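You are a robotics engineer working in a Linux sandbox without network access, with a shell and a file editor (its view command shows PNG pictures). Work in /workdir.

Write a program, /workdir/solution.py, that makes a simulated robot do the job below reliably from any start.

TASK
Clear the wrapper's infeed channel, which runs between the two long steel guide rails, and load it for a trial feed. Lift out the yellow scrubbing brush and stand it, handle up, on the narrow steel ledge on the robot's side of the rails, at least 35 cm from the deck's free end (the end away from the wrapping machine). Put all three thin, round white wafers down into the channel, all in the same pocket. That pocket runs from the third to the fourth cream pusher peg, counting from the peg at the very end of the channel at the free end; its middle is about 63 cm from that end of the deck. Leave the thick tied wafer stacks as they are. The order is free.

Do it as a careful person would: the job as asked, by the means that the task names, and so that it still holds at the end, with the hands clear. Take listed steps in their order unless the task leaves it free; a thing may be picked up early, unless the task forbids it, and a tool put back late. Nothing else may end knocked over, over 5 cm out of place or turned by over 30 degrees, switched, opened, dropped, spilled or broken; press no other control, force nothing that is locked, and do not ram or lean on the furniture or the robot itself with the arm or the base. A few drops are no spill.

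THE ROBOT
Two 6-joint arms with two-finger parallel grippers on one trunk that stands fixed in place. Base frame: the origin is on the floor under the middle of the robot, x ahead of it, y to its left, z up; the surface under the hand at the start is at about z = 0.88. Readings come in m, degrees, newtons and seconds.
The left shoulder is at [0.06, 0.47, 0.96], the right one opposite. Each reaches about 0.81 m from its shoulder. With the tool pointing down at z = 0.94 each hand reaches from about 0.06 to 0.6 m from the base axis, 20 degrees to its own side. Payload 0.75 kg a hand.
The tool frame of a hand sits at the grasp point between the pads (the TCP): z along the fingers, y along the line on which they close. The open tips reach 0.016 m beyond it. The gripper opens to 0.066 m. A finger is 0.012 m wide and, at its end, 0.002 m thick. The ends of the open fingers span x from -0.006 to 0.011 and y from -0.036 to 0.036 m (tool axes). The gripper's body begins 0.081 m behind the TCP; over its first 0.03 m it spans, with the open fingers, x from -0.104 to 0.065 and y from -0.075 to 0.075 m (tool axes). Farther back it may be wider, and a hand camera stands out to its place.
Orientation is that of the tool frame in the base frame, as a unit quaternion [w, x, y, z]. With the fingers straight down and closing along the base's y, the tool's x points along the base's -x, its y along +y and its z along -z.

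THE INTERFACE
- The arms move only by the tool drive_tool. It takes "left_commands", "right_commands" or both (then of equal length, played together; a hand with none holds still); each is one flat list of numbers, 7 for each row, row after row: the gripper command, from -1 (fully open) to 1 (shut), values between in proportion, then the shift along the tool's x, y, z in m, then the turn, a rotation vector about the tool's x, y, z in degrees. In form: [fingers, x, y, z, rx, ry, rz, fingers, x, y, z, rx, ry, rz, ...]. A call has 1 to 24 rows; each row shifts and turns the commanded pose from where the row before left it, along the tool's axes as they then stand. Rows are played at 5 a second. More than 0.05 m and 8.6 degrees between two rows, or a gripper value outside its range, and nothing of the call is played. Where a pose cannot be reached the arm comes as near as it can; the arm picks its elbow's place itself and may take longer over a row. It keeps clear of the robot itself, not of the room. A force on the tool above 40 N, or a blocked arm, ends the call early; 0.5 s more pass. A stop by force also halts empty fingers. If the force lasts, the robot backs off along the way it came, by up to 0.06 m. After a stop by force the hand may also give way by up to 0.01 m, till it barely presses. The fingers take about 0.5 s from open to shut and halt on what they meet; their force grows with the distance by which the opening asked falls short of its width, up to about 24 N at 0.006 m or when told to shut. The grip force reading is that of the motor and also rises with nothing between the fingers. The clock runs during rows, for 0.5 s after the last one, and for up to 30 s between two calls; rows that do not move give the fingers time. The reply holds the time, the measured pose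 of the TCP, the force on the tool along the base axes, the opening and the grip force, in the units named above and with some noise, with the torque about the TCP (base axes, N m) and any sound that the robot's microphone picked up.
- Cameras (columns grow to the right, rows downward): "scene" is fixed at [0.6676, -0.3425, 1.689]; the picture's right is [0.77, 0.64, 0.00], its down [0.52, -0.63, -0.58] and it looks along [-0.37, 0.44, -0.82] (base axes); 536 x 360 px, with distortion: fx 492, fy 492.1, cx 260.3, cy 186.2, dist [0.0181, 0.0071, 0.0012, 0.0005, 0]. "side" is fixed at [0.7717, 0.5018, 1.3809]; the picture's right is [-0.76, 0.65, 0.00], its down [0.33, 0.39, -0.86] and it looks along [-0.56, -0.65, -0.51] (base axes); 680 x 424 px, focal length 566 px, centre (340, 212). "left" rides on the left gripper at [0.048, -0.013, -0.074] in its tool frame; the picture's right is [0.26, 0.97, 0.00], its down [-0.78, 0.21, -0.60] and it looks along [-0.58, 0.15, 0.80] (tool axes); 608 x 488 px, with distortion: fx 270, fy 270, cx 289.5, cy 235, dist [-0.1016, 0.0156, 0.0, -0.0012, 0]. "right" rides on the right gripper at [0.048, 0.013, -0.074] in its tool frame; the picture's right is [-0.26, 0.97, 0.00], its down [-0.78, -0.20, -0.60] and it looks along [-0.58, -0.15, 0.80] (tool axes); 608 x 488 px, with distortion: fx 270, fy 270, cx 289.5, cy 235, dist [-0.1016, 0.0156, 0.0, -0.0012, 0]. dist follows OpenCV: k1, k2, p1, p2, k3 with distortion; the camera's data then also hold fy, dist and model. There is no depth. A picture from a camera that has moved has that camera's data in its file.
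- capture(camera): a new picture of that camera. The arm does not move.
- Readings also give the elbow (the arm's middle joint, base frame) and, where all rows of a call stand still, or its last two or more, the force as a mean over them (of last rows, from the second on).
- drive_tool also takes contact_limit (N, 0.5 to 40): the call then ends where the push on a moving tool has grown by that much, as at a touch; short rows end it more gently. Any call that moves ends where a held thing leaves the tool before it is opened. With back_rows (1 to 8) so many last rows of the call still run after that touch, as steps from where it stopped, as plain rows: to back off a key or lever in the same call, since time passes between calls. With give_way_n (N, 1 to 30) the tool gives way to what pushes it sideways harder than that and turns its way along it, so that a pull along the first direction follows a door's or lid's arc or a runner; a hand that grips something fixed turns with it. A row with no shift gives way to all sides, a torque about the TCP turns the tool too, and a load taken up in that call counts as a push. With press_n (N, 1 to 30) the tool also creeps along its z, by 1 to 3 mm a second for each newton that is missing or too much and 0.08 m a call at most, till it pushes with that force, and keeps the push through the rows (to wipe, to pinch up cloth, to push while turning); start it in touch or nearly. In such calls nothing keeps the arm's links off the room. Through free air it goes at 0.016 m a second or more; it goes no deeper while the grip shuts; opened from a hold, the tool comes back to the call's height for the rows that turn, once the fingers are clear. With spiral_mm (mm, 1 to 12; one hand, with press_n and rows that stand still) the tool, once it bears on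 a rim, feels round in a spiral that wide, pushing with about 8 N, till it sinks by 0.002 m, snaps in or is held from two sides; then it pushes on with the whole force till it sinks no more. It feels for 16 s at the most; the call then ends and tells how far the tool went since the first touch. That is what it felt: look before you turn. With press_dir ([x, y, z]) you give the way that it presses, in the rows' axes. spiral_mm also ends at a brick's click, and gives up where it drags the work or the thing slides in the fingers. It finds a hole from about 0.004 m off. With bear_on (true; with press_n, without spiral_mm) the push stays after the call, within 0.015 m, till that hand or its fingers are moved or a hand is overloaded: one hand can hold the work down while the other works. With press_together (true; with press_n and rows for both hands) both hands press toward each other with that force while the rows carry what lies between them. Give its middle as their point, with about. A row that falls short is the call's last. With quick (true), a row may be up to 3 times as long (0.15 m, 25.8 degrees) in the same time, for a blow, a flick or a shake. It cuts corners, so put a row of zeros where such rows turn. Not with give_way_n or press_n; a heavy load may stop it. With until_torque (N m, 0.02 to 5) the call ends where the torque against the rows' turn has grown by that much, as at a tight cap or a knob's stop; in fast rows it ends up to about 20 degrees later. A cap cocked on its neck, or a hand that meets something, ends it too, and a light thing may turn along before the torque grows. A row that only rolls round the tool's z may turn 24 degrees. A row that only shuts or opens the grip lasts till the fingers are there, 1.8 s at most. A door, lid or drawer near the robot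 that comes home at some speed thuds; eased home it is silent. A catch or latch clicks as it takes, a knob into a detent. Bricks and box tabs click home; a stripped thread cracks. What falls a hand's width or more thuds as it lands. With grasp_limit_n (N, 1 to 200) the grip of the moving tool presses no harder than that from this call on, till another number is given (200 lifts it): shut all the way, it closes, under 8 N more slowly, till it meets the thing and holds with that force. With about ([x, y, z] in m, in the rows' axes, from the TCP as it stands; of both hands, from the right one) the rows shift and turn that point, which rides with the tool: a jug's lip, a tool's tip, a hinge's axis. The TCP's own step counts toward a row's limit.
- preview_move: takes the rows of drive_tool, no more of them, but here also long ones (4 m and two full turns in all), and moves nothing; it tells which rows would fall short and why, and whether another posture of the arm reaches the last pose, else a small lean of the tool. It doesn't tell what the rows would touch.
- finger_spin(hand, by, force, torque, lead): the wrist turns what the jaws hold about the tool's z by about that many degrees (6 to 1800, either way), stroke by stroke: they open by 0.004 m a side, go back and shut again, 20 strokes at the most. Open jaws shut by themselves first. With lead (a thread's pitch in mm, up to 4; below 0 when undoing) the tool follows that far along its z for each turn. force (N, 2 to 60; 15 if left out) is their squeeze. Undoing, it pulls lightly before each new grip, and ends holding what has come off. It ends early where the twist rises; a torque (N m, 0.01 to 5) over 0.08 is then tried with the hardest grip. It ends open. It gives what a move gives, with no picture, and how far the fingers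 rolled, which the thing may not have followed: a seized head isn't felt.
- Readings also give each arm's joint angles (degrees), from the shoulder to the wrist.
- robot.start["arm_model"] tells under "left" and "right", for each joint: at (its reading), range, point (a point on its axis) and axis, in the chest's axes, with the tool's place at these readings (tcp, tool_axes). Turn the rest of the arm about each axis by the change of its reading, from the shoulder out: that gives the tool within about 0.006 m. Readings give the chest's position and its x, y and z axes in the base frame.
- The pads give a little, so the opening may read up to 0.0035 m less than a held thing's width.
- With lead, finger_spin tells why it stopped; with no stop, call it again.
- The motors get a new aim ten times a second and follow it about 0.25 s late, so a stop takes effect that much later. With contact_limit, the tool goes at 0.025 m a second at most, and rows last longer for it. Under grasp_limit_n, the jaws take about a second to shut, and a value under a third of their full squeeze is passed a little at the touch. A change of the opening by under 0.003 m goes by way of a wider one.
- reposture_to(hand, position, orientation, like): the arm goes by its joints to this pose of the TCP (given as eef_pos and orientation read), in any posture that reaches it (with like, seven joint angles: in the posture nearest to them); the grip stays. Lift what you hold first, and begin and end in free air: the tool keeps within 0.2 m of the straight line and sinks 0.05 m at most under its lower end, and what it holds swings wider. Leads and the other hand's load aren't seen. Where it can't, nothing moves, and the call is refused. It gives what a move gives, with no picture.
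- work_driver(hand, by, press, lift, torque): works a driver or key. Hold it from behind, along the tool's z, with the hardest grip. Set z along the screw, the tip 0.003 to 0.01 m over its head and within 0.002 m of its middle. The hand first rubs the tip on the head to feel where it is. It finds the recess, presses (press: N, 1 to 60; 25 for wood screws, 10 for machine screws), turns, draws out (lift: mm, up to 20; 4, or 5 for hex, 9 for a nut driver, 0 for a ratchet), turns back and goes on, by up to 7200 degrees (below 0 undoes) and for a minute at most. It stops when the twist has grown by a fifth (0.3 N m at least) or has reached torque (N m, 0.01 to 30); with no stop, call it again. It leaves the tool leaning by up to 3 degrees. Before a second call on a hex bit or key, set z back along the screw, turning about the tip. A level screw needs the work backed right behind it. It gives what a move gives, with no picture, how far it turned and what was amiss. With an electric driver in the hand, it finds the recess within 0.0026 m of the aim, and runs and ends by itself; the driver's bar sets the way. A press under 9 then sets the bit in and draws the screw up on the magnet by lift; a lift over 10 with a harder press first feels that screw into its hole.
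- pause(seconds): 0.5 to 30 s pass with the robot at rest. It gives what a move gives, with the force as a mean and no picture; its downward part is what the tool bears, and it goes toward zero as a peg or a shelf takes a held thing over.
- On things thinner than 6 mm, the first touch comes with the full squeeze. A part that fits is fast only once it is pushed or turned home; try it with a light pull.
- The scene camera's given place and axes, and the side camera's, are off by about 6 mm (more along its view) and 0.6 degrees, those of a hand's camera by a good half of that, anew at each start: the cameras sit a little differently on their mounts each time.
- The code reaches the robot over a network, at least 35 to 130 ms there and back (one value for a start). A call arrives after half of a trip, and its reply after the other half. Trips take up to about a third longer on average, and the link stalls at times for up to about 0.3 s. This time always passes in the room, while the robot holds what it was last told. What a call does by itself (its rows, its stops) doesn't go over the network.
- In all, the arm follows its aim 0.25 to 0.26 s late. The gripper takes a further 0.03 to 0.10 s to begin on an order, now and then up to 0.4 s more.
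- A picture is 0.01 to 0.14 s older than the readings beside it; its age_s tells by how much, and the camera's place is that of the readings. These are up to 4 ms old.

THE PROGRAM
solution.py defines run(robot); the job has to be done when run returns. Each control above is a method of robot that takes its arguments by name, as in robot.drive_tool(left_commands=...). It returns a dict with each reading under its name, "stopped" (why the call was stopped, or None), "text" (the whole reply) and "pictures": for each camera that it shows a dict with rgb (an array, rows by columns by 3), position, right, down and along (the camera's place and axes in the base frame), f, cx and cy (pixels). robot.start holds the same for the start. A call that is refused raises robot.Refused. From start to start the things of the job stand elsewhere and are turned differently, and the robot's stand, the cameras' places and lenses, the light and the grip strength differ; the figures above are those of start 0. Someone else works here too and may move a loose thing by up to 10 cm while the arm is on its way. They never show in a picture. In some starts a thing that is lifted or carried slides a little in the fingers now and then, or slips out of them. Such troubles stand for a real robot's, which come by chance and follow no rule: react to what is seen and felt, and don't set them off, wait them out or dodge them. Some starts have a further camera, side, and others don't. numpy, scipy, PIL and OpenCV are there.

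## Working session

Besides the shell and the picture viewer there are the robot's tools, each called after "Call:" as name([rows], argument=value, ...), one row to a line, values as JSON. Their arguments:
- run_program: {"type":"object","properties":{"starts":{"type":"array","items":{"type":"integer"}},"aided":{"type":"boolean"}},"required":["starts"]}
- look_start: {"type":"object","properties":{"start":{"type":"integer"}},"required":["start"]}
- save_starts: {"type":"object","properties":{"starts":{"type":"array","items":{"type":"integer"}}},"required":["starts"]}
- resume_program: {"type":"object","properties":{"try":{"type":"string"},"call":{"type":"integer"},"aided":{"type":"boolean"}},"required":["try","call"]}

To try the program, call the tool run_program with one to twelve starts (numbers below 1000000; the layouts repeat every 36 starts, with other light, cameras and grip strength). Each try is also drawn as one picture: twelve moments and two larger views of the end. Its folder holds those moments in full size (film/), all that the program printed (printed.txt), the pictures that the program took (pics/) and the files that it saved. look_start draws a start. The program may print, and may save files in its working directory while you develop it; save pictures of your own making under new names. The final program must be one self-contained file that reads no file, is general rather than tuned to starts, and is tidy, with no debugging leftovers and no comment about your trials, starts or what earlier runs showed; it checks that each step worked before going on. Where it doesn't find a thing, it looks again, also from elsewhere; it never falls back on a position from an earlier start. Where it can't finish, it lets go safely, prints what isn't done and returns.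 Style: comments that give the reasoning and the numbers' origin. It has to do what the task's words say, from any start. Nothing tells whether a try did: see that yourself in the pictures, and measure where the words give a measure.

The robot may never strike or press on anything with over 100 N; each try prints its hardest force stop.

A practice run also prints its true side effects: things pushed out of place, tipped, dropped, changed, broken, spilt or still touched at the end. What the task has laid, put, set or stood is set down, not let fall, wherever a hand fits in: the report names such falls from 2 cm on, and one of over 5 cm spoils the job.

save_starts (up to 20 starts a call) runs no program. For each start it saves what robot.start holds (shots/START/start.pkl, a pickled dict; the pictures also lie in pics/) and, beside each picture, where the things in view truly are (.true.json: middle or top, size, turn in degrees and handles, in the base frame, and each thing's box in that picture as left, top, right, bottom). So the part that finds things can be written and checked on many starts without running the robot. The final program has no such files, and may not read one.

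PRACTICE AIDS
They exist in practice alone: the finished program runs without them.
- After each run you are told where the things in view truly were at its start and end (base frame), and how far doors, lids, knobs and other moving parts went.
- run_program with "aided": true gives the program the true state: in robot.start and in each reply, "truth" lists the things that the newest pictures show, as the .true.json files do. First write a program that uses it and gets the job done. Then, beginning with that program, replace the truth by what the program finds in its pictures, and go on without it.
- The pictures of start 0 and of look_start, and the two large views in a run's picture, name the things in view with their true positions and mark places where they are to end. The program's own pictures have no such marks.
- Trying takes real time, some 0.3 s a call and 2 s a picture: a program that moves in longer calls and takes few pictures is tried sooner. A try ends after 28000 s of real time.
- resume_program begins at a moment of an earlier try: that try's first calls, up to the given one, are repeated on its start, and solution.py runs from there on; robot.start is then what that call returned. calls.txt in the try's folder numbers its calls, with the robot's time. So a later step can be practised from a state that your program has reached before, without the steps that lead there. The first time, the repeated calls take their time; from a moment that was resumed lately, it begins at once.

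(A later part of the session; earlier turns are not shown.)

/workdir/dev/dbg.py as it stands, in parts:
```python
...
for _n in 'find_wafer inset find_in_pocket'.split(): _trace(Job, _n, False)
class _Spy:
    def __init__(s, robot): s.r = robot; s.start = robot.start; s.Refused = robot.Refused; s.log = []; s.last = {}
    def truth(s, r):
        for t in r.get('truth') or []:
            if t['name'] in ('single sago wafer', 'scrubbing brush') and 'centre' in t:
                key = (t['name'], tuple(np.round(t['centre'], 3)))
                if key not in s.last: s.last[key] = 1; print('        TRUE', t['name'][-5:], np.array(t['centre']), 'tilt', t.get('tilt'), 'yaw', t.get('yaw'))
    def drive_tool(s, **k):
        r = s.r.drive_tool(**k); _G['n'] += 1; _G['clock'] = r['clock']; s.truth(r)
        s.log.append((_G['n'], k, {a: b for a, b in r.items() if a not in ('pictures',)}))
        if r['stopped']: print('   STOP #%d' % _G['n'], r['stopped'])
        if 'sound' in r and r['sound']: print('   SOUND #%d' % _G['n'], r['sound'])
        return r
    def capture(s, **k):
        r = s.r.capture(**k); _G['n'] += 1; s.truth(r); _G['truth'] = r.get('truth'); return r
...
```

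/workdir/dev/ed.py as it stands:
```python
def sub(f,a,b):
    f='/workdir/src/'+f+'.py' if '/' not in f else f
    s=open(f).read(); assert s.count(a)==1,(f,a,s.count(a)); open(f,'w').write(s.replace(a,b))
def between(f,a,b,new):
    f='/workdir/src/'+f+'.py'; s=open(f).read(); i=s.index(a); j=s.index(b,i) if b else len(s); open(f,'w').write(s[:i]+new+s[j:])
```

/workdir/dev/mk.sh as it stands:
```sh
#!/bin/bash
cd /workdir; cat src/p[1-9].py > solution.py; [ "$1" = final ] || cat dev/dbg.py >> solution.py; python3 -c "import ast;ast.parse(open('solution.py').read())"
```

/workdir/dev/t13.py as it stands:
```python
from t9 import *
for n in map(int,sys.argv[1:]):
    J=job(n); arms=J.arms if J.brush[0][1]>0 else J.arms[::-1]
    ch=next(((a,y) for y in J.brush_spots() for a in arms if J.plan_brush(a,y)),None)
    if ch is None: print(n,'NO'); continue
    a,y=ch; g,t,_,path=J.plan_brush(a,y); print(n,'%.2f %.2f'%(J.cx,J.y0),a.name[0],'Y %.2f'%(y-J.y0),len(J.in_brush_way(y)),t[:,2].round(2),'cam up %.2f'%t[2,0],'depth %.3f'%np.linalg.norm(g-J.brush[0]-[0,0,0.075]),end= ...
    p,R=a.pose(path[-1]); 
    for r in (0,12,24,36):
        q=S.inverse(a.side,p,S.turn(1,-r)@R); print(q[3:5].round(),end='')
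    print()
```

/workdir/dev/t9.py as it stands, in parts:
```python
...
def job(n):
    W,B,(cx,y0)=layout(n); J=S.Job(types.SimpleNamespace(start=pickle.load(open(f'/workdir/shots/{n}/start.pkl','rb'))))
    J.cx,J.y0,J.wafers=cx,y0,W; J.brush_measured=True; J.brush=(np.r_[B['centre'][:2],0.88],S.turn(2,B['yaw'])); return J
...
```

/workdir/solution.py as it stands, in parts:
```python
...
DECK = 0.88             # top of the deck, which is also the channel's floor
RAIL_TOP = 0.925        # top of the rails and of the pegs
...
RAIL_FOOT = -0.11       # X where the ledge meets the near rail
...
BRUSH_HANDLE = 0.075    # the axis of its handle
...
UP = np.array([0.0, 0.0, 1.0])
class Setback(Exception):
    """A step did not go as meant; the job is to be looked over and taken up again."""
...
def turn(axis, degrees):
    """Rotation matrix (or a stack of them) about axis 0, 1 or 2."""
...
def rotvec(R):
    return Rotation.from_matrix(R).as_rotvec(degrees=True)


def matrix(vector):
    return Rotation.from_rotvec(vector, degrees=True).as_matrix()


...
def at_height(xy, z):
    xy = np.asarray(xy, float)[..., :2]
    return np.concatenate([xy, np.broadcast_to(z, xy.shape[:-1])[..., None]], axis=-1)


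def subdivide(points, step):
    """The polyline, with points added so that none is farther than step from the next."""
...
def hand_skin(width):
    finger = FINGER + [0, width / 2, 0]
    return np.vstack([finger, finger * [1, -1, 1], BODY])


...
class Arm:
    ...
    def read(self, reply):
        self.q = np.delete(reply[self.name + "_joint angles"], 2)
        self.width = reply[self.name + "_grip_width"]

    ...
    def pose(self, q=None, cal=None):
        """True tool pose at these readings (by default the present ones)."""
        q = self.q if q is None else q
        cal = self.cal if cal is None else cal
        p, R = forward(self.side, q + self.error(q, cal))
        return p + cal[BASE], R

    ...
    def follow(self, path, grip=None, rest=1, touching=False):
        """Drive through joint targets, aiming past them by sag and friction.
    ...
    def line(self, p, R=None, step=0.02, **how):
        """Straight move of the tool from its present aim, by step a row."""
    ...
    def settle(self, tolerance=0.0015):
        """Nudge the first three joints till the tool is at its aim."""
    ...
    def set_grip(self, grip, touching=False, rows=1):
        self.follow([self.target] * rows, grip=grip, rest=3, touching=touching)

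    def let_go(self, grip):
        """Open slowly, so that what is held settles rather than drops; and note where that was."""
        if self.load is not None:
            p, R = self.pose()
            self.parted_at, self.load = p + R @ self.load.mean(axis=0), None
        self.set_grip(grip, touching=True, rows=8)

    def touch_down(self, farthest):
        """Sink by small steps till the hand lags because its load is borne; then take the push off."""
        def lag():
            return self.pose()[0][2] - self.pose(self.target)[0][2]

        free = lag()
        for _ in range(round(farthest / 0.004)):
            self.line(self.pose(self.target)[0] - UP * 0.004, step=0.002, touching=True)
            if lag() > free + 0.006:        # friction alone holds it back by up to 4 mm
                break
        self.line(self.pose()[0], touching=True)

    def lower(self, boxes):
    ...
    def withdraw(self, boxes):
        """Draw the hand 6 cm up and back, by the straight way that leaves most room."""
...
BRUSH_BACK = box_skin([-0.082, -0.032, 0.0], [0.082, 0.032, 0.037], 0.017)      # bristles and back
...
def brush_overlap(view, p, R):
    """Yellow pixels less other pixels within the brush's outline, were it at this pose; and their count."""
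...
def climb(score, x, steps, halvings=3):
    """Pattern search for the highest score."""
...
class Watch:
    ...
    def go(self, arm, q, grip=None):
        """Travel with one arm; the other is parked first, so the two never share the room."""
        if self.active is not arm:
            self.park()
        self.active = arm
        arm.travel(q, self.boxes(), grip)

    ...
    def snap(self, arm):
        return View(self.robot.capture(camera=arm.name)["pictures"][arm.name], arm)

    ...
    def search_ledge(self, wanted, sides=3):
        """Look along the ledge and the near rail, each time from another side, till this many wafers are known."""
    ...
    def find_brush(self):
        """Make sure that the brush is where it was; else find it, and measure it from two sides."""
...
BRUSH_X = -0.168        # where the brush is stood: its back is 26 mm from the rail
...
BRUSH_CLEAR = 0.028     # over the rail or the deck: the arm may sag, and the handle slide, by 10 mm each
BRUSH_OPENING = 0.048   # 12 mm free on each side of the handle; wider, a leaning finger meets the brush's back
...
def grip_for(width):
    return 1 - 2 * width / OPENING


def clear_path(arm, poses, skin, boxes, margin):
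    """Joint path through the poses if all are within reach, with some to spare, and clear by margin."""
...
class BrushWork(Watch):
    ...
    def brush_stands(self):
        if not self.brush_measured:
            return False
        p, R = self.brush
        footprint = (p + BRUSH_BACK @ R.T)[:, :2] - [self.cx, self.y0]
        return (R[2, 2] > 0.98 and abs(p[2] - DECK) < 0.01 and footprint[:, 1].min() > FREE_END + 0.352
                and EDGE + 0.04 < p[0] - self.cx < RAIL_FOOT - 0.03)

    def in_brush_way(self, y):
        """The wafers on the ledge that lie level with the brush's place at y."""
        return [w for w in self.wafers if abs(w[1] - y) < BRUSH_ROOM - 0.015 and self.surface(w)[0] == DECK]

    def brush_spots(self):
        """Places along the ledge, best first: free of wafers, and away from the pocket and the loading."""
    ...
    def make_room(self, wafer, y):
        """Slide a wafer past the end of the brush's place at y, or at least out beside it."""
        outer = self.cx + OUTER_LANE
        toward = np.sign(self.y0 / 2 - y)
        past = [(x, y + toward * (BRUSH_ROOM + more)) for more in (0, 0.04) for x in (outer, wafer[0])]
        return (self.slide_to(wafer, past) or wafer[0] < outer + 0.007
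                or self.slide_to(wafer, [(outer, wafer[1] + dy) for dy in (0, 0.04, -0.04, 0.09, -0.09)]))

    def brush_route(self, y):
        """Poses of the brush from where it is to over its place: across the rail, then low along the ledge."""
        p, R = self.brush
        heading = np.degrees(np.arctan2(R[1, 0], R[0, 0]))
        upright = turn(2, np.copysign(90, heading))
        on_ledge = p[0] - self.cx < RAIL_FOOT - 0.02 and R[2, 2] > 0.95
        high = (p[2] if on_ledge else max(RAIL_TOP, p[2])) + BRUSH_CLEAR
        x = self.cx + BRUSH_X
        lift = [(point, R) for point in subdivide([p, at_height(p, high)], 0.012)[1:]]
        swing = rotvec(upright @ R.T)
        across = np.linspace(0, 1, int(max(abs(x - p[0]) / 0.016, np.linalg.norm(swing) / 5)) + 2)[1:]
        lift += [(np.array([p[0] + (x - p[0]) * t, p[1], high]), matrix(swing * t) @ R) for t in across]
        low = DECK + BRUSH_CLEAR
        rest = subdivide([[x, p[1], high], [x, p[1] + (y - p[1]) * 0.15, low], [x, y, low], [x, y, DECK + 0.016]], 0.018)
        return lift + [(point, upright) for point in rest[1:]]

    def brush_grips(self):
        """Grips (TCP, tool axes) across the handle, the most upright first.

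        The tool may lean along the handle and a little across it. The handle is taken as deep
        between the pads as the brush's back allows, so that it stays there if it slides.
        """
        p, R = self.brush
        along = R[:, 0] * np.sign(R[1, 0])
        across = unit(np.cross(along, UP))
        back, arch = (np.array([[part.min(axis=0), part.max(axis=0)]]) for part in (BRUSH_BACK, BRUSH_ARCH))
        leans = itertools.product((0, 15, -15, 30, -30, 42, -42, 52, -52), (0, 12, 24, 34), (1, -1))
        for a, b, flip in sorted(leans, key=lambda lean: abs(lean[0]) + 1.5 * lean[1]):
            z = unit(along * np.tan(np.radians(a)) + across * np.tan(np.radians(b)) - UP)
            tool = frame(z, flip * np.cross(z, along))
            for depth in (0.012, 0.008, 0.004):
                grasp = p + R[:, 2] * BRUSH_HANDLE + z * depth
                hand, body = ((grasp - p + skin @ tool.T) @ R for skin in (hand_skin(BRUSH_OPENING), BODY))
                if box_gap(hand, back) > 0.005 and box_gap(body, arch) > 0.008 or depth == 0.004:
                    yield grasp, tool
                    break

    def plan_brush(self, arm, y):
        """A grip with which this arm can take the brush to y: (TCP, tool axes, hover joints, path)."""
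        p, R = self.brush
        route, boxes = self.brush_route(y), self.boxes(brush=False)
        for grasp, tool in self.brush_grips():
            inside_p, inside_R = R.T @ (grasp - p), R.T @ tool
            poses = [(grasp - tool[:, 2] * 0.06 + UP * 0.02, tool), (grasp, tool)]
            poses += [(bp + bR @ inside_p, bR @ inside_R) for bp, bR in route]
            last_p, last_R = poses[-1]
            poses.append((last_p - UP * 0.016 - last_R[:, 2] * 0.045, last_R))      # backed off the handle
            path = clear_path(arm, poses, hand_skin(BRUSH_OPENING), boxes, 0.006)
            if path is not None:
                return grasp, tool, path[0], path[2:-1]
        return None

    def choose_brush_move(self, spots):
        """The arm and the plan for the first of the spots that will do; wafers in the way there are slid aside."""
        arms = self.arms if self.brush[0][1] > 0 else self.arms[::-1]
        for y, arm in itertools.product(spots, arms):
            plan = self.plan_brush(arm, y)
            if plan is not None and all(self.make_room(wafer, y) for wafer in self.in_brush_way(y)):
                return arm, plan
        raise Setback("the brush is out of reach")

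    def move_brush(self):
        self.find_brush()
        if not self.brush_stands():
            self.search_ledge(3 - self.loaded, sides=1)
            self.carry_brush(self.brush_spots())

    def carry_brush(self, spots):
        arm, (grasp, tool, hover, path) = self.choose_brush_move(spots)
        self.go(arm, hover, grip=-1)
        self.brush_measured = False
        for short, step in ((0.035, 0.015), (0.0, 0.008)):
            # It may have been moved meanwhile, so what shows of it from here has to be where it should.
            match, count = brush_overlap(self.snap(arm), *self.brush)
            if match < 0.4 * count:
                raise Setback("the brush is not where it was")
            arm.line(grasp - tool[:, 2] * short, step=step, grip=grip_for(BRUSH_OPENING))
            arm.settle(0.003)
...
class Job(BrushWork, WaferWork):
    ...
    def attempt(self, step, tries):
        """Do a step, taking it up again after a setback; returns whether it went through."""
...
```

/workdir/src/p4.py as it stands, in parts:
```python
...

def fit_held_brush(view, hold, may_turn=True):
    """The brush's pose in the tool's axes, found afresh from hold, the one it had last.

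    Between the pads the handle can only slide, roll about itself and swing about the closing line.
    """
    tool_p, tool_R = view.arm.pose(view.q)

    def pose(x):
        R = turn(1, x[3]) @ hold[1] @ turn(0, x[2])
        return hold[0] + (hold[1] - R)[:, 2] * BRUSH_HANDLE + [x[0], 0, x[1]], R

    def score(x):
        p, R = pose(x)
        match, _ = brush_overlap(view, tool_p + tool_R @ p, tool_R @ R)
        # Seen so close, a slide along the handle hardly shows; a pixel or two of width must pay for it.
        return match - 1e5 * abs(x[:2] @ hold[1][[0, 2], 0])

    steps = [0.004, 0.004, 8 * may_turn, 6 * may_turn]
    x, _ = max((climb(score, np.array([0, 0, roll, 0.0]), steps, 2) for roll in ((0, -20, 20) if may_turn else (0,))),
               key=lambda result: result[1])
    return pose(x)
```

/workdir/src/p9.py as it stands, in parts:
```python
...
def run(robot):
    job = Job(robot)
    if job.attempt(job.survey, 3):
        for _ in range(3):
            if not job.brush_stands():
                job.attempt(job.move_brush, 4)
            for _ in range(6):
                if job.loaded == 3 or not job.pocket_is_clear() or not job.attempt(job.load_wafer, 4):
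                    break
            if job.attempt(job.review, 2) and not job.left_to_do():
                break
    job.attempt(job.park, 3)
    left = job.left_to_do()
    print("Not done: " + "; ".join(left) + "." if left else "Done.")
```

```bash
cd /workdir; python3 - <<'E'
import sys; sys.path.insert(0,'dev')
from ed import *
sub('p4','def fit_held_brush(view, hold, may_turn=True):','def fit_held_brush(view, hold):')
sub('p4','''    steps = [0.004, 0.004, 8 * may_turn, 6 * may_turn]
    x, _ = max((climb(score, np.array([0, 0, roll, 0.0]), steps, 2) for roll in ((0, -20, 20) if may_turn else (0,))),
               key=lambda result: result[1])
    return pose(x)
''','''    fits = [climb(score, np.array([0, 0, roll, 0.0]), [0.004, 0.004, 8, 6], 2) for roll in (0, -20, 20)]
    return pose(max(fits, key=lambda fit: fit[1])[0])
''')
between('p7','    def brush_route','    def brush_grips','''    def brush_route(self, y):
        """Poses of the brush from where it is to over its place, in two legs: across the rail, then along the ledge."""
        p, R = self.brush
        heading = np.degrees(np.arctan2(R[1, 0], R[0, 0]))
        upright = turn(2, np.copysign(90, heading))
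        on_ledge = p[0] - self.cx < RAIL_FOOT - 0.02 and R[2, 2] > 0.95
        high = (p[2] if on_ledge else max(RAIL_TOP, p[2])) + BRUSH_CLEAR
        x = self.cx + BRUSH_X
        across = [(point, R) for point in subdivide([p, at_height(p, high)], 0.012)]
        swing = rotvec(upright @ R.T)
        shares = np.linspace(0, 1, int(max(abs(x - p[0]) / 0.016, np.linalg.norm(swing) / 5)) + 2)[1:]
        across += [(np.array([p[0] + (x - p[0]) * t, p[1], high]), matrix(swing * t) @ R) for t in shares]
        low = DECK + BRUSH_CLEAR
        along = subdivide([[x, p[1], high], [x, p[1] + (y - p[1]) * 0.15, low], [x, y, low]], 0.018)
        return across, [(point, upright) for point in along]

''')
between('p7','    def plan_brush',None,'''    def plan_brush(self, arm, y):
        """A grip with which this arm can take the brush to y: (TCP, tool axes, joints to look at it from)."""
        p, R = self.brush
        across, along = self.brush_route(y)
        route, boxes = across + along + [(at_height(along[-1][0], DECK), along[-1][1])], self.boxes(brush=False)
        for grasp, tool in self.brush_grips():
            poses = [(grasp - tool[:, 2] * 0.06 + UP * 0.02, tool)]
            poses += [(bp + bR @ R.T @ (grasp - p), bR @ R.T @ tool) for bp, bR in route]
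            poses.append((poses[-1][0] - poses[-1][1][:, 2] * 0.045, poses[-1][1]))     # backed off the handle
            path = clear_path(arm, poses, hand_skin(BRUSH_OPENING), boxes, 0.006)
            if path is not None:
                return grasp, tool, path[0]
        return None

    def choose_brush_move(self, spots):
        """The arm, the first of the spots that will do, and the plan; wafers in the way there are slid aside."""
        arms = self.arms if self.brush[0][1] > 0 else self.arms[::-1]
        for y, arm in itertools.product(spots, arms):
            plan = self.plan_brush(arm, y)
            if plan is not None and all(self.make_room(wafer, y) for wafer in self.in_brush_way(y)):
                return arm, y, plan
        raise Setback("the brush is out of reach")

    def take_brush(self, arm, grasp, tool, hover):
        self.go(arm, hover, grip=-1)
        self.brush_measured = False
        for short, step in ((0.035, 0.015), (0.0, 0.008)):
            # It may have been moved meanwhile, so what shows of it from here has to be where it should.
            match, count = brush_overlap(self.snap(arm), *self.brush)
            if match < 0.4 * count:
                raise Setback("the brush is not where it was")
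            arm.line(grasp - tool[:, 2] * short, step=step, grip=grip_for(BRUSH_OPENING))
            arm.settle(0.003)
        arm.set_grip(1, touching=True)
        if not 0.017 < arm.width < 0.03:
            raise Setback("the jaws did not close on the brush's handle")

    def steer_brush(self, arm, poses, planned, hold):
        """Take the brush through the poses. hold is its pose in the tool's axes, planned what that was at first.

        What it has turned in the fingers is made good, as far as the arm can.
        """
        turned = rotvec(hold[1] @ planned[1].T)
        handle = hold[0] + hold[1][:, 2] * BRUSH_HANDLE
        arm.load = hold[0] + BRUSH_BACK @ hold[1].T
        for share, slid in ((1, handle), (0.7, handle), (0.4, handle), (0, handle),
                            (0, planned[0] + planned[1][:, 2] * BRUSH_HANDLE)):
            tools = [R @ (matrix(turned * share) @ planned[1]).T for _, R in poses]
            stages = [(p + R[:, 2] * BRUSH_HANDLE - tool @ slid, tool) for (p, R), tool in zip(poses, tools)]
            path = clear_path(arm, stages, hand_skin(0.024), self.boxes(brush=False), 0.003)
            if path is not None:
                break
        else:
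            raise Setback("the brush cannot be carried on")
        if np.linalg.norm(rotvec(arm.pose(arm.target)[1].T @ tools[0])) > 6:
            arm.line(*stages[0])
        arm.follow(path[1:])

    def carry_brush(self, spots):
        arm, y, (grasp, tool, hover) = self.choose_brush_move(spots)
        self.take_brush(arm, grasp, tool, hover)
        p, R = self.brush
        hold = planned = (p - grasp) @ tool, tool.T @ R
        across, along = self.brush_route(y)
        place, upright = along[-1]
        # Set down after it has rolled in the fingers, it would tip over; so it is looked at before each leg.
        for leg in (across, along, [(place, upright), (at_height(place, DECK + 0.014), upright)]):
            if leg is not across:
                hold = fit_held_brush(self.snap(arm), hold)
            try:
                self.steer_brush(arm, leg, planned, hold)
            finally:
                self.brush = at_height(arm.pose()[0] + arm.pose()[1] @ hold[0], DECK), upright
            if arm.width < 0.012:
                raise Setback("the brush slipped out")
        arm.touch_down(0.024)
        arm.let_go(grip_for(BRUSH_OPENING))
        # Straight back, or a finger would hook the handle.
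        p, R = arm.pose(arm.target)
        arm.line(p - R[:, 2] * 0.045, step=0.008)
        arm.withdraw(self.boxes())
        self.find_brush()
        if not self.brush_stands():
            raise Setback("the brush does not stand on the ledge")

    def move_brush(self):
        self.find_brush()
        if not self.brush_stands():
            self.search_ledge(3 - self.loaded, sides=1)
            self.carry_brush(self.brush_spots())
''')
sub('p2','''            if lag() > free + 0.006:        # friction alone holds it back by up to 4 mm
                break
        self.line(self.pose()[0], touching=True)
''','''            if lag() > free + 0.006:        # friction alone holds it back by up to 4 mm
                self.line(self.pose()[0] - UP * 0.004, touching=True)
                break
''')
sub('p2','''then take the push off."""''','''then ease the push."""''')
s=open('dev/dbg.py').read()
s=s.replace("class _Spy:","""_fhb = fit_held_brush
def fit_held_brush(view, hold):
    h = _fhb(view, hold); R = view.arm.pose(view.q)[1] @ h[1]
    print('   HELD up', R[:, 2].round(2), 'slide', ((h[0] + h[1][:, 2] * BRUSH_HANDLE - hold[0] - hold[1][:, 2] * BRUSH_HANDLE) * 1000).round(), 'w', view.arm.width); return h
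class _Spy:""")
open('dev/dbg.py','w').write(s)
E
cat > dev/brushonly.sh <<'E'
#!/bin/bash
cd /workdir; dev/mk.sh; python3 - <<'P'
s=open('solution.py').read()
a="""            if not job.brush_stands():
                job.attempt(job.move_brush, 4)
"""
assert a in s
s=s.replace(a,"""            job.attempt(job.move_brush, 2)
            return
""")
open('solution.py','w').write(s)
P
E
chmod +x dev/brushonly.sh; dev/brushonly.sh; sed -i 's/g,t,_,path=J.plan_brush(a,y)/g,t,_=J.plan_brush(a,y)/; /a.pose(path/,/print(q\[3/d' dev/t13.py; cd dev; python3 t13.py 0 2 3 5 8 20 29 32 34
```

```text
0 0.55 0.03 l Y 0.27 0 [ 0.23 -0.65 -0.72] cam up 0.62 depth 0.012 
2 0.55 -0.02 l Y 0.45 0 [ 0.26 -0.76 -0.59] cam up -0.69 depth 0.012 
3 0.65 0.23 l Y 0.27 0 [ 0.23 -0.65 -0.72] cam up 0.62 depth 0.012 
5 0.65 -0.17 r Y -0.17 1 [ 0.34  0.62 -0.71] cam up 0.58 depth 0.008 
8 0.55 -0.07 r Y 0.25 1 [ 0.2   0.77 -0.6 ] cam up 0.73 depth 0.012 
20 0.60 -0.07 r Y -0.17 0 [ 0.2   0.77 -0.6 ] cam up 0.73 depth 0.012 
29 0.55 -0.17 r Y 0.35 0 [ 0.01  0.79 -0.61] cam up -0.76 depth 0.004 
32 0.65 0.13 l Y 0.27 0 [ 0.45 -0.6  -0.66] cam up 0.50 depth 0.004 
34 0.70 0.28 l Y 0.27 0 [ 0.5  -0.43 -0.75] cam up 0.36 depth 0.004 
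```

Call:
run_program(starts=[32,34,5,29,68,70], aided=true)

```text
start 32: the program ran to its end; ended at 122 s after 73 calls; force stops 0; side effects: none; picture: runs/019_start32/film.png
truly, at the start (base frame, m): scrubbing brush middle [0.65, 0.122, 0.922], turned 90.0 degrees; rear ledge top [0.455, 0.42, 0.88], turned 90.0 degrees; single sago wafer middle [0.444, 0.203, 0.882], turned 101.0 degrees; tail feed pocket top [0.65, 0.127, 0.88], turned 90.0 degrees; single sago wafer middle [0.403, -0.028, 0.882], turned -88.0 degrees; single sago wafer middle [0.5, -0.078, 0.882], turned 102.0 degrees; chain pusher middle [0.65, 0.235, 0.882], slid to -0.0 (shut -0.104, open 0.004); chain pusher middle [0.65, 0.02, 0.882], slid to -0.0 (shut -0.104, open 0.004)
truly, at the end (base frame, m): scrubbing brush middle [0.484, 0.389, 0.922], turned 91.0 degrees; rear ledge top [0.455, 0.42, 0.88], turned 90.0 degrees; single sago wafer middle [0.444, 0.203, 0.882], turned 101.0 degrees; tail feed pocket top [0.65, 0.127, 0.88], turned 90.0 degrees; single sago wafer middle [0.403, -0.028, 0.882], turned -88.0 degrees; single sago wafer middle [0.5, -0.078, 0.882], turned 102.0 degrees; wafer crumb middle [0.552, 0.262, 0.926], turned 95.0 degrees; chain pusher middle [0.65, 0.235, 0.882], slid to -0.0 (shut -0.104, open 0.004); chain pusher middle [0.65, 0.45, 0.882], slid to -0.0 (shut -0.104, open 0.004); fanned tied wafer stack middle [0.65, 0.504, 0.916], turned 90.0 degrees; chain carrier middle [0.646, 0.353, 0.794], slid to 0.0 (shut -0.793, open 1.32); chain carrier middle [0.646, 0.235, 0.794], slid to 0.0 (shut -0.675, open 1.438); sliding guide rail middle [0.723, 0.487, 0.903], slid to 0.0 (shut 0.0, open 0.03); chain carrier middle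 [0.646, 0.45, 0.794], slid to 0.0 (shut -0.89, open 1.223); chain carrier middle [0.646, 0.138, 0.794], slid to 0.0 (shut -0.578, open 1.534); chain pusher middle [0.65, 0.02, 0.882], slid to -0.0 (shut -0.104, open 0.004)
truly, parts that move: chain pusher slides from -104 (shut) to 4 (open) mm: -0 at the start, -0 to -0 on the way, -0 at the end; sliding guide rail slides from 0 (shut) to 30 (open) mm: 0 at the start, 0 to 0 on the way, 0 at the end; chain carrier slides from -890 (shut) to 1223 (open) mm: 0 at the start, 0 to 0 on the way, 0 at the end; chain carrier slides from -793 (shut) to 1320 (open) mm: 0 at the start, 0 to 0 on the way, 0 at the end; chain carrier slides from -675 (shut) to 1438 (open) mm: 0 at the start, 0 to 0 on the way, 0 at the end; chain carrier slides from -578 (shut) to 1534 (open) mm: 0 at the start, 0 to 0 on the way, 0 at the end; chain carrier slides from -460 (shut) to 1653 (open) mm: 0 at the start, 0 to 0 on the way, 0 at the end; chain pusher slides from -95 (shut) to 13 (open) mm: -0 at the start, -0 to -0 on the way, -0 at the end
 yaw 92.0
        TRUE brush [0.48  0.391 0.927] tilt 4 yaw 92.0
        TRUE brush [0.481 0.389 0.924] tilt 3 yaw 92.0
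        TRUE brush [0.482 0.389 0.923] tilt 3 yaw 91.0
        TRUE brush [0.484 0.389 0.923] tilt 3 yaw 91.0
        TRUE brush [0.484 0.389 0.922] tilt 0 yaw 91.0
 115.1 #67   >find_brush
   brush [0.4871 0.3937 0.88  ] [-0.0016  1.      0.    ] [0. 0. 1.]
end 122 s, 73 calls                                                                                                                                                                                                                                                                                                                                                                                                                                                                                                                                                                                                                                                                                                                                                                                                                                                                                                                                                                                                                                                                                                                                                                                                                                                                                                                                                                                                                                                                                                                                                                                                                                                                                                                                                                                                                                                                                                                                                                                                                                                                                                                                                                                    .

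start 34: the program ran to its end; ended at 120 s after 72 calls; force stops 0; side effects: none; picture: runs/019_start34/film.png
truly, at the start (base frame, m): scrubbing brush middle [0.7, 0.272, 0.922], turned 90.0 degrees; rear ledge top [0.505, 0.57, 0.88], turned 90.0 degrees; single sago wafer middle [0.46, 0.301, 0.882], turned -97.0 degrees; single sago wafer middle [0.542, 0.053, 0.882], turned 87.0 degrees; single sago wafer middle [0.472, -0.057, 0.882], turned 119.0 degrees; chain pusher middle [0.7, 0.17, 0.882], slid to -0.0 (shut -0.104, open 0.004); chain pusher middle [0.7, 0.385, 0.882], slid to -0.0 (shut -0.104, open 0.004)
truly, at the end (base frame, m): scrubbing brush middle [0.53, 0.547, 0.922], turned 89.0 degrees; rear ledge top [0.505, 0.57, 0.88], turned 90.0 degrees; single sago wafer middle [0.46, 0.301, 0.882], turned -97.0 degrees; tail feed pocket top [0.7, 0.277, 0.88], turned 90.0 degrees; single sago wafer middle [0.542, 0.053, 0.882], turned 87.0 degrees; single sago wafer middle [0.472, -0.057, 0.882], turned 119.0 degrees; wafer crumb middle [0.602, 0.412, 0.926], turned 95.0 degrees; chain pusher middle [0.7, 0.385, 0.882], slid to -0.0 (shut -0.104, open 0.004); chain pusher middle [0.7, 0.6, 0.882], slid to -0.0 (shut -0.104, open 0.004); fanned tied wafer stack middle [0.7, 0.654, 0.916], turned 90.0 degrees; chain carrier middle [0.696, 0.385, 0.794], slid to 0.0 (shut -0.675, open 1.438); chain carrier middle [0.696, 0.503, 0.794], slid to 0.0 (shut -0.793, open 1.32); chain carrier middle [0.696, 0.288, 0.794], slid to 0.0 (shut -0.578, open 1.534); chain pusher middle [0.7, 0.17, 0.882], slid to -0.0 (shut -0.104, open 0.004); sliding guide rail middle [0.773, 0.637, 0.903], slid to 0.0 (shut 0.0, open 0.03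); chain carrier middle [0.696, 0.17, 0.794], slid to 0.0 (shut -0.46, open 1.653)
truly, parts that move: chain pusher slides from -104 (shut) to 4 (open) mm: -0 at the start, -0 to -0 on the way, -0 at the end; chain carrier slides from -675 (shut) to 1438 (open) mm: 0 at the start, 0 to 0 on the way, 0 at the end; chain carrier slides from -578 (shut) to 1534 (open) mm: 0 at the start, 0 to 0 on the way, 0 at the end; sliding guide rail slides from 0 (shut) to 30 (open) mm: 0 at the start, 0 to 0 on the way, 0 at the end; chain carrier slides from -460 (shut) to 1653 (open) mm: 0 at the start, 0 to 0 on the way, 0 at the end; chain carrier slides from -363 (shut) to 1749 (open) mm: 0 at the start, 0 to 0 on the way, 0 at the end; chain pusher slides from -4 (shut) to 104 (open) mm: -0 at the start, -0 to -0 on the way, -0 at the end; chain carrier slides from -244 (shut) to 1868 (open) mm: 0 at the start, 0 to 0 on the way, 0 at the end
t 3 yaw 89.0
        TRUE brush [0.531 0.547 0.93 ] tilt 3 yaw 89.0
        TRUE brush [0.532 0.547 0.925] tilt 3 yaw 89.0
        TRUE brush [0.529 0.547 0.922] tilt 1 yaw 89.0
        TRUE brush [0.53  0.547 0.922] tilt 1 yaw 90.0
        TRUE brush [0.531 0.547 0.923] tilt 2 yaw 89.0
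 110.5 #66   >find_brush
   brush [0.5306 0.5487 0.88  ] [0.0243 0.9997 0.    ] [0. 0. 1.]
end 120 s, 72 calls                                                                                                                                                                                                                                                                                                                                                                                                                                                                                                                                                                                                                                                                                                                                                                                                                                                                                                                                                                                                                                                                                                                                                                                                                                                                                                                                                                                                                                                                                                                                                                                                                                                                                                                                                                                                                                                                                                                                                                                                                                                                                                                                                                                    .

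start 5: the program ran to its end; ended at 189 s after 115 calls; force stops 0; side effects: brush tipped; picture: runs/019_start5/film.png
truly, at the start (base frame, m): scrubbing brush middle [0.653, -0.167, 0.922], turned 88.0 degrees; rear ledge top [0.455, 0.12, 0.88], turned 90.0 degrees; single sago wafer middle [0.483, 0.068, 0.882], turned -151.0 degrees; single sago wafer middle [0.472, -0.088, 0.882], turned -81.0 degrees; single sago wafer middle [0.485, -0.219, 0.882], turned -2.0 degrees; chain pusher middle [0.65, -0.28, 0.882], slid to -0.0 (shut -0.104, open 0.004); fanned tied wafer stack middle [0.65, 0.204, 0.916], turned 90.0 degrees; chain pusher middle [0.65, 0.15, 0.882], slid to -0.0 (shut -0.104, open 0.004); chain pusher middle [0.65, -0.065, 0.882], slid to -0.0 (shut -0.104, open 0.004)
truly, at the end (base frame, m): scrubbing brush middle [0.493, -0.334, 0.906], turned 93.0 degrees; rear ledge top [0.455, 0.12, 0.88], turned 90.0 degrees; single sago wafer middle [0.483, 0.068, 0.882], turned -151.0 degrees; tail feed pocket top [0.65, -0.173, 0.88], turned 90.0 degrees; single sago wafer middle [0.472, -0.088, 0.882], turned -81.0 degrees; single sago wafer middle [0.403, -0.188, 0.882], turned -1.0 degrees; chain pusher middle [0.65, -0.495, 0.882], slid to -0.0 (shut -0.104, open 0.004); medium tied wafer stack middle [0.45, 0.5, 0.917], turned 90.0 degrees; chain pusher middle [0.65, -0.28, 0.882], slid to -0.0 (shut -0.104, open 0.004); long tied wafer stack middle [0.45, 0.65, 0.917], turned 90.0 degrees; chain pusher middle [0.65, -0.708, 0.873], slid to -0.0 (shut -0.095, open 0.013); long tied wafer stack middle [0.84, -0.39, 0.917], turned 84.0 degrees; long tied wafer stack middle [0.65, 0.417, 0.916], turned 90.0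 degrees
truly, parts that move: chain pusher slides from -104 (shut) to 4 (open) mm: -0 at the start, -0 to -0 on the way, -0 at the end; sliding guide rail slides from 0 (shut) to 30 (open) mm: 0 at the start, 0 to 0 on the way, 0 at the end; chain carrier slides from -675 (shut) to 1438 (open) mm: 0 at the start, 0 to 0 on the way, 0 at the end; chain carrier slides from -578 (shut) to 1534 (open) mm: 0 at the start, 0 to 0 on the way, 0 at the end; chain pusher slides from -95 (shut) to 13 (open) mm: -0 at the start, -0 to -0 on the way, -0 at the end; tail clamp knob turns from 0 (shut) to 180 (open) degrees: 0 at the start, 0 to 0 on the way, 0 at the end
recover
        TRUE brush [ 0.467 -0.342  0.943] tilt 52 yaw 104.0
        TRUE brush [ 0.493 -0.334  0.906] tilt 106 yaw 93.0
 117.2 #72 >move_brush
 117.2 #72  >find_brush
   brush [ 0.4579 -0.3394  0.9137] [-0.0448  0.9984  0.0349] [ 0.9768  0.0511 -0.2078]
 179.1 #114  >search_ledge 3
 179.1 #114  >carry_brush [32]
Setback: the brush is out of reach
 179.1 #114 >recover
end 189 s, 115 calls                                                                                                                                                                                                                                                                                                                                                                                                                                                                                                                                                                                                                                                                                                                                                                                                                                                                                                                                                                                                                                                                                                                                                                                                                                                                                                                                                                                    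                                                                                                                                                                                                                                                                                                                                                                                                                                                                                                                                                                                                                                                                                                                                                                                                .

start 29: the program ran to its end; ended at 148 s after 90 calls; force stops 0; side effects: brush tipped; picture: runs/019_start29/film.png
truly, at the start (base frame, m): scrubbing brush middle [0.552, -0.187, 0.922], turned 99.0 degrees; rear ledge top [0.355, 0.12, 0.88], turned 90.0 degrees; single sago wafer middle [0.369, 0.009, 0.882], turned 163.0 degrees; single sago wafer middle [0.391, -0.311, 0.882], turned 122.0 degrees; single sago wafer middle [0.333, -0.437, 0.882], turned -118.0 degrees; medium tied wafer stack middle [0.35, 0.5, 0.917], turned 90.0 degrees; long tied wafer stack middle [0.55, 0.417, 0.916], turned 90.0 degrees; long tied wafer stack middle [0.35, 0.65, 0.917], turned 90.0 degrees; chain pusher middle [0.55, 0.365, 0.882], slid to -0.0 (shut -0.104, open 0.004); chain pusher middle [0.55, 0.58, 0.882], slid to -0.0 (shut -0.104, open 0.004); chain pusher middle [0.55, -0.28, 0.882], slid to -0.0 (shut -0.104, open 0.004); chain pusher middle [0.55, -0.495, 0.882], slid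 to -0.0 (shut -0.104, open 0.004); short tied wafer stack middle [0.55, 0.68, 0.916], turned 90.0 degrees; fanned tied wafer stack middle [0.55, 0.204, 0.916], turned 90.0 degrees; wafer crumb middle [0.452, -0.038, 0.926], turned 95.0 degrees; long tied wafer stack middle [0.74, 0.42, 0.917], turned 98.0 degrees
truly, at the end (base frame, m): scrubbing brush middle [0.563, -0.151, 0.924], turned 85.0 degrees; rear ledge top [0.355, 0.12, 0.88], turned 90.0 degrees; single sago wafer middle [0.301, -0.015, 0.882], turned 163.0 degrees; tail feed pocket top [0.55, -0.173, 0.88], turned 90.0 degrees; single sago wafer middle [0.391, -0.311, 0.882], turned 122.0 degrees; single sago wafer middle [0.333, -0.437, 0.882], turned -118.0 degrees; chain pusher middle [0.55, -0.065, 0.882], slid to -0.0 (shut -0.104, open 0.004); chain pusher middle [0.55, -0.28, 0.882], slid to -0.0 (shut -0.104, open 0.004); wafer crumb middle [0.452, -0.038, 0.926], turned 95.0 degrees; long tied wafer stack middle [0.75, -0.22, 0.917], turned 102.0 degrees; long tied wafer stack middle [0.74, -0.39, 0.917], turned 84.0 degrees; medium tied wafer stack middle [0.35, 0.5, 0.917], turned 90.0 degrees; chain pusher middle [0.55, 0.15, 0.882], slid to -0.0 (shut -0.104, open 0.004); chain pusher middle [0.55, -0.495, 0.882], slid to -0.0 (shut -0.104, open 0.004); long tied wafer stack middle [0.35, 0.65, 0.917], turned 90.0 degrees; sliding guide rail middle [0.623, 0.187, 0.903], slid to 0.0 (shut 0.0, open 0.03)
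truly, parts that move: chain pusher slides from -104 (shut) to 4 (open) mm: -0 at the start, -0 to -0 on the way, -0 at the end; sliding guide rail slides from 0 (shut) to 30 (open) mm: 0 at the start, 0 to 0 on the way, 0 at the end; chain pusher slides from -95 (shut) to 13 (open) mm: -0 at the start, -0 to -0 on the way, -0 at the end; tail clamp knob turns from 0 (shut) to 180 (open) degrees: 0 at the start, 0 to 0 on the way, 0 at the end; chain carrier slides from -244 (shut) to 1868 (open) mm: 0 at the start, 0 to 0 on the way, 0 at the end; chain carrier slides from -148 (shut) to 1965 (open) mm: 0 at the start, 0 to 0 on the way, 0 at the end; chain carrier slides from -363 (shut) to 1749 (open) mm: 0 at the start, 0 to 0 on the way, 0 at the end; chain pusher slides from -4 (shut) to 104 (open) mm: -0 at the start, -0 to -0 on the way, -0 at the end
1 -0.015  0.882] tilt 0 yaw 163.0
        TRUE wafer [ 0.3   -0.015  0.882] tilt 0 yaw 163.0
        TRUE wafer [ 0.301 -0.014  0.882] tilt 0 yaw 163.0
 131.6 #80    <find_wafer [[ 0.3121 -0.0154],V80]
 131.6 #80   <slide [[ 0.3121 -0.0154],V80]
Setback: the jaws did not close on the brush's handle
 143.2 #88 >recover
        TRUE brush [ 0.563 -0.151  0.924] tilt 59 yaw 85.0
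end 148 s, 90 calls                                                                                                                                                                                                                                                                                                                                                                                                                                                                                                                                                                                                                                                                                                                                                                                                                                                                                                                                                                                                                                                                                                                                                                                                                                                                                                                                                                                                                                                                                                                                                                                                                                                                                                                                                                                                                                                                                                                                                                                                                                                                                                                                                                                    .

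start 68: the program ran to its end; ended at 130 s after 75 calls; force stops 0; side effects: none; picture: runs/019_start68/film.png
truly, at the start (base frame, m): scrubbing brush middle [0.65, 0.122, 0.922], turned 90.0 degrees; rear ledge top [0.455, 0.42, 0.88], turned 90.0 degrees; single sago wafer middle [0.444, 0.203, 0.882], turned 101.0 degrees; tail feed pocket top [0.65, 0.127, 0.88], turned 90.0 degrees; single sago wafer middle [0.403, -0.028, 0.882], turned -88.0 degrees; single sago wafer middle [0.5, -0.078, 0.882], turned 102.0 degrees; chain pusher middle [0.65, 0.02, 0.882], slid to -0.0 (shut -0.104, open 0.004)
truly, at the end (base frame, m): scrubbing brush middle [0.486, 0.395, 0.922], turned 88.0 degrees; rear ledge top [0.455, 0.42, 0.88], turned 90.0 degrees; single sago wafer middle [0.444, 0.203, 0.882], turned 101.0 degrees; tail feed pocket top [0.65, 0.127, 0.88], turned 90.0 degrees; single sago wafer middle [0.403, -0.028, 0.882], turned -88.0 degrees; single sago wafer middle [0.5, -0.078, 0.882], turned 102.0 degrees; chain pusher middle [0.65, 0.235, 0.882], slid to -0.0 (shut -0.104, open 0.004); chain pusher middle [0.65, 0.45, 0.882], slid to -0.0 (shut -0.104, open 0.004); fanned tied wafer stack middle [0.65, 0.504, 0.916], turned 90.0 degrees; sliding guide rail middle [0.723, 0.487, 0.903], slid to 0.0 (shut 0.0, open 0.03); chain pusher middle [0.65, 0.02, 0.882], slid to -0.0 (shut -0.104, open 0.004)
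truly, parts that move: chain pusher slides from -104 (shut) to 4 (open) mm: -0 at the start, -0 to -0 on the way, -0 at the end; sliding guide rail slides from 0 (shut) to 30 (open) mm: 0 at the start, 0 to 0 on the way, 0 at the end; chain pusher slides from -95 (shut) to 13 (open) mm: -0 at the start, -0 to -0 on the way, -0 at the end; tail clamp knob turns from 0 (shut) to 180 (open) degrees: 0 at the start, 0 to 0 on the way, 0 at the end; chain carrier slides from -675 (shut) to 1438 (open) mm: 0 at the start, 0 to 0 on the way, 0 at the end; chain carrier slides from -793 (shut) to 1320 (open) mm: 0 at the start, 0 to 0 on the way, 0 at the end; chain carrier slides from -578 (shut) to 1534 (open) mm: 0 at the start, 0 to 0 on the way, 0 at the end; chain pusher slides from -4 (shut) to 104 (open) mm: -0 at the start, -0 to -0 on the way, -0 at the end
t 2 yaw 89.0
        TRUE brush [0.482 0.393 0.922] tilt 0 yaw 89.0
        TRUE brush [0.484 0.393 0.923] tilt 1 yaw 89.0
        TRUE brush [0.484 0.392 0.923] tilt 2 yaw 89.0
        TRUE brush [0.486 0.394 0.925] tilt 3 yaw 89.0
        TRUE brush [0.486 0.395 0.922] tilt 0 yaw 88.0
 122.2 #69   >find_brush
   brush [0.4867 0.3973 0.88  ] [0.0417 0.9991 0.    ] [0. 0. 1.]
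end 130 s, 75 calls                                                                                                                                                                                                                                                                                                                                                                                                                                                                                                                                                                                                                                                                                                                                                                                                                                                                                                                                                                                                                                                                                                                                                                                                                                                                                                                                                                                                                                                                                                                                                                                                                                                                                                                                                                                                                                                                                                                                                                                                                                                                                                                                                                                    .

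start 70: the program ran to its end; ended at 121 s after 70 calls; force stops 0; side effects: none; picture: runs/019_start70/film.png
truly, at the start (base frame, m): scrubbing brush middle [0.7, 0.272, 0.922], turned 90.0 degrees; rear ledge top [0.505, 0.57, 0.88], turned 90.0 degrees; single sago wafer middle [0.46, 0.301, 0.882], turned -97.0 degrees; single sago wafer middle [0.542, 0.053, 0.882], turned 87.0 degrees; single sago wafer middle [0.472, -0.057, 0.882], turned 119.0 degrees; chain pusher middle [0.7, 0.17, 0.882], slid to -0.0 (shut -0.104, open 0.004)
truly, at the end (base frame, m): scrubbing brush middle [0.536, 0.545, 0.922], turned 90.0 degrees; rear ledge top [0.505, 0.57, 0.88], turned 90.0 degrees; single sago wafer middle [0.46, 0.301, 0.882], turned -97.0 degrees; tail feed pocket top [0.7, 0.277, 0.88], turned 90.0 degrees; single sago wafer middle [0.542, 0.053, 0.882], turned 87.0 degrees; single sago wafer middle [0.472, -0.057, 0.882], turned 119.0 degrees; fanned tied wafer stack middle [0.7, 0.654, 0.916], turned 90.0 degrees; chain pusher middle [0.7, 0.6, 0.882], slid to -0.0 (shut -0.104, open 0.004); sliding guide rail middle [0.773, 0.637, 0.903], slid to 0.0 (shut 0.0, open 0.03); chain pusher middle [0.7, 0.385, 0.882], slid to -0.0 (shut -0.104, open 0.004)
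truly, parts that move: chain pusher slides from -104 (shut) to 4 (open) mm: -0 at the start, -0 to -0 on the way, -0 at the end; sliding guide rail slides from 0 (shut) to 30 (open) mm: 0 at the start, 0 to 0 on the way, 0 at the end; chain pusher slides from -95 (shut) to 13 (open) mm: -0 at the start, -0 to -0 on the way, -0 at the end; tail clamp knob turns from 0 (shut) to 180 (open) degrees: 0 at the start, 0 to 0 on the way, 0 at the end; crumb drawer slides from 0 (shut) to 380 (open) mm: 0 at the start, 0 to 0 on the way, 0 at the end
 yaw 90.0
        TRUE brush [0.531 0.544 0.922] tilt 0 yaw 90.0
        TRUE brush [0.533 0.544 0.922] tilt 0 yaw 90.0
        TRUE brush [0.534 0.544 0.922] tilt 1 yaw 90.0
        TRUE brush [0.536 0.545 0.923] tilt 2 yaw 90.0
        TRUE brush [0.536 0.545 0.922] tilt 0 yaw 90.0
 111.5 #64   >find_brush
   brush [0.537  0.5472 0.88  ] [-0.0051  1.      0.    ] [0. 0. 1.]
end 120 s, 70 calls                                                                                                                                                                                                                                                                                                                                                                                                                                                                                                                                                                                                                                                                                                                                                                                                                                                                                                                                                                                                                                                                                                                                                                                                                                                                                                                                                                                                                                                                                                            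                                                                                                                                                                                                                                                                                                                                                                                                                                                                                                                                                                                                                                                                        .
```

```bash
cd /workdir; for d in runs/019_*; do echo $d; grep -E "TRUE brush|HELD|Setback|Error" $d/printed.txt | sed 's/ *TRUE brush//; s/  */ /g' | tr '\n' ';' | cut -c1-900; echo; done
```

```text
runs/019_start29
 [ 0.552 -0.187 0.922] tilt 0 yaw 99.0; [ 0.553 -0.186 0.922] tilt 1 yaw 99.0; [ 0.563 -0.15 0.924] tilt 59 yaw 85.0;Setback: the right arm stopped in row 12 (right hand): the held thing left the tool; the commanded pose is now the measured one;Setback: the jaws did not close on the brush's handle; [ 0.563 -0.151 0.924] tilt 59 yaw 85.0;

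runs/019_start32
 [0.65 0.122 0.922] tilt 0 yaw 90.0; [0.649 0.121 0.922] tilt 0 yaw 90.0; [0.478 0.121 0.988] tilt 1 yaw 89.0; HELD up [-0.02 0.06 1. ] slide [-2. 0. -6.] w 0.0212; [0.479 0.389 0.945] tilt 5 yaw 92.0; HELD up [0. 0. 1.] slide [0. 0. 0.] w 0.0212; [0.479 0.389 0.933] tilt 4 yaw 92.0; [0.48 0.39 0.928] tilt 4 yaw 92.0; [0.48 0.391 0.927] tilt 4 yaw 92.0; [0.481 0.389 0.924] tilt 3 yaw 92.0; [0.482 0.389 0.923] tilt 3 yaw 91.0; [0.484 0.389 0.923] tilt 3 yaw 91.0; [0.484 0.389 0.922] tilt 0 yaw 91.0;

runs/019_start34
 [0.7 0.272 0.922] tilt 0 yaw 90.0; [0.698 0.272 0.922] tilt 1 yaw 89.0; [0.529 0.272 0.994] tilt 1 yaw 89.0; HELD up [ 0.15 -0. 0.99] slide [0. 0. 4.] w 0.0207; [0.529 0.274 0.999] tilt 7 yaw 89.0; [0.531 0.553 0.956] tilt 7 yaw 89.0; HELD up [-0.07 -0.01 1. ] slide [ 0. 0. -6.] w 0.0207; [0.529 0.547 0.938] tilt 3 yaw 89.0; [0.532 0.547 0.934] tilt 3 yaw 89.0; [0.531 0.547 0.93 ] tilt 3 yaw 89.0; [0.532 0.547 0.925] tilt 3 yaw 89.0; [0.529 0.547 0.922] tilt 1 yaw 89.0; [0.53 0.547 0.922] tilt 1 yaw 90.0; [0.531 0.547 0.923] tilt 2 yaw 89.0;

runs/019_start5
 [ 0.653 -0.167 0.922] tilt 0 yaw 88.0; [ 0.652 -0.166 0.923] tilt 2 yaw 88.0; [ 0.476 -0.158 0.982] tilt 36 yaw 112.0; [ 0.475 -0.158 0.982] tilt 36 yaw 112.0; HELD up [ 0.46 -0.14 0.88] slide [-2. 0. 1.] w 0.0211; [ 0.468 -0.338 0.952] tilt 48 yaw 110.0; [ 0.467 -0.338 0.952] tilt 48 yaw 110.0; HELD up [ 0.74 -0.04 0.67] slide [-6. -0. 0.] w 0.0172;Setback: the right arm cannot reach that far; [ 0.467 -0.342 0.943] tilt 52 yaw 104.0; [ 0.493 -0.334 0.906] tilt 106 yaw 93.0;Setback: the brush is out of reach;

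runs/019_start68
 [0.65 0.122 0.922] tilt 0 yaw 90.0; [0.646 0.122 0.925] tilt 6 yaw 89.0; [0.475 0.123 0.992] tilt 7 yaw 89.0; HELD up [ 0.15 -0.01 0.99] slide [ 1. -0. -3.] w 0.0203; [0.477 0.394 0.949] tilt 7 yaw 89.0; HELD up [ 0.15 -0. 0.99] slide [0. 0. 0.] w 0.0203; [0.483 0.393 0.949] tilt 2 yaw 89.0; [0.483 0.394 0.935] tilt 2 yaw 89.0; [0.483 0.394 0.931] tilt 2 yaw 89.0; [0.484 0.393 0.926] tilt 2 yaw 89.0; [0.483 0.393 0.923] tilt 2 yaw 89.0; [0.482 0.393 0.922] tilt 0 yaw 89.0; [0.484 0.393 0.923] tilt 1 yaw 89.0; [0.484 0.392 0.923] tilt 2 yaw 89.0; [0.486 0.394 0.925] tilt 3 yaw 89.0; [0.486 0.395 0.922] tilt 0 yaw 88.0;

runs/019_start70
 [0.7 0.272 0.922] tilt 0 yaw 90.0; [0.701 0.271 0.922] tilt 0 yaw 90.0; [0.531 0.266 0.995] tilt 1 yaw 90.0; HELD up [0.01 0.01 1. ] slide [ 1. 0. -2.] w 0.0212; [0.531 0.546 0.951] tilt 0 yaw 90.0; HELD up [ 0. -0.01 1. ] slide [ 0. 0. -1.] w 0.0212; [0.53 0.546 0.936] tilt 1 yaw 90.0; [0.531 0.545 0.931] tilt 1 yaw 90.0; [0.531 0.545 0.927] tilt 1 yaw 90.0; [0.531 0.545 0.923] tilt 1 yaw 90.0; [0.531 0.544 0.922] tilt 0 yaw 90.0; [0.533 0.544 0.922] tilt 0 yaw 90.0; [0.534 0.544 0.922] tilt 1 yaw 90.0; [0.536 0.545 0.923] tilt 2 yaw 90.0; [0.536 0.545 0.922] tilt 0 yaw 90.0;
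```

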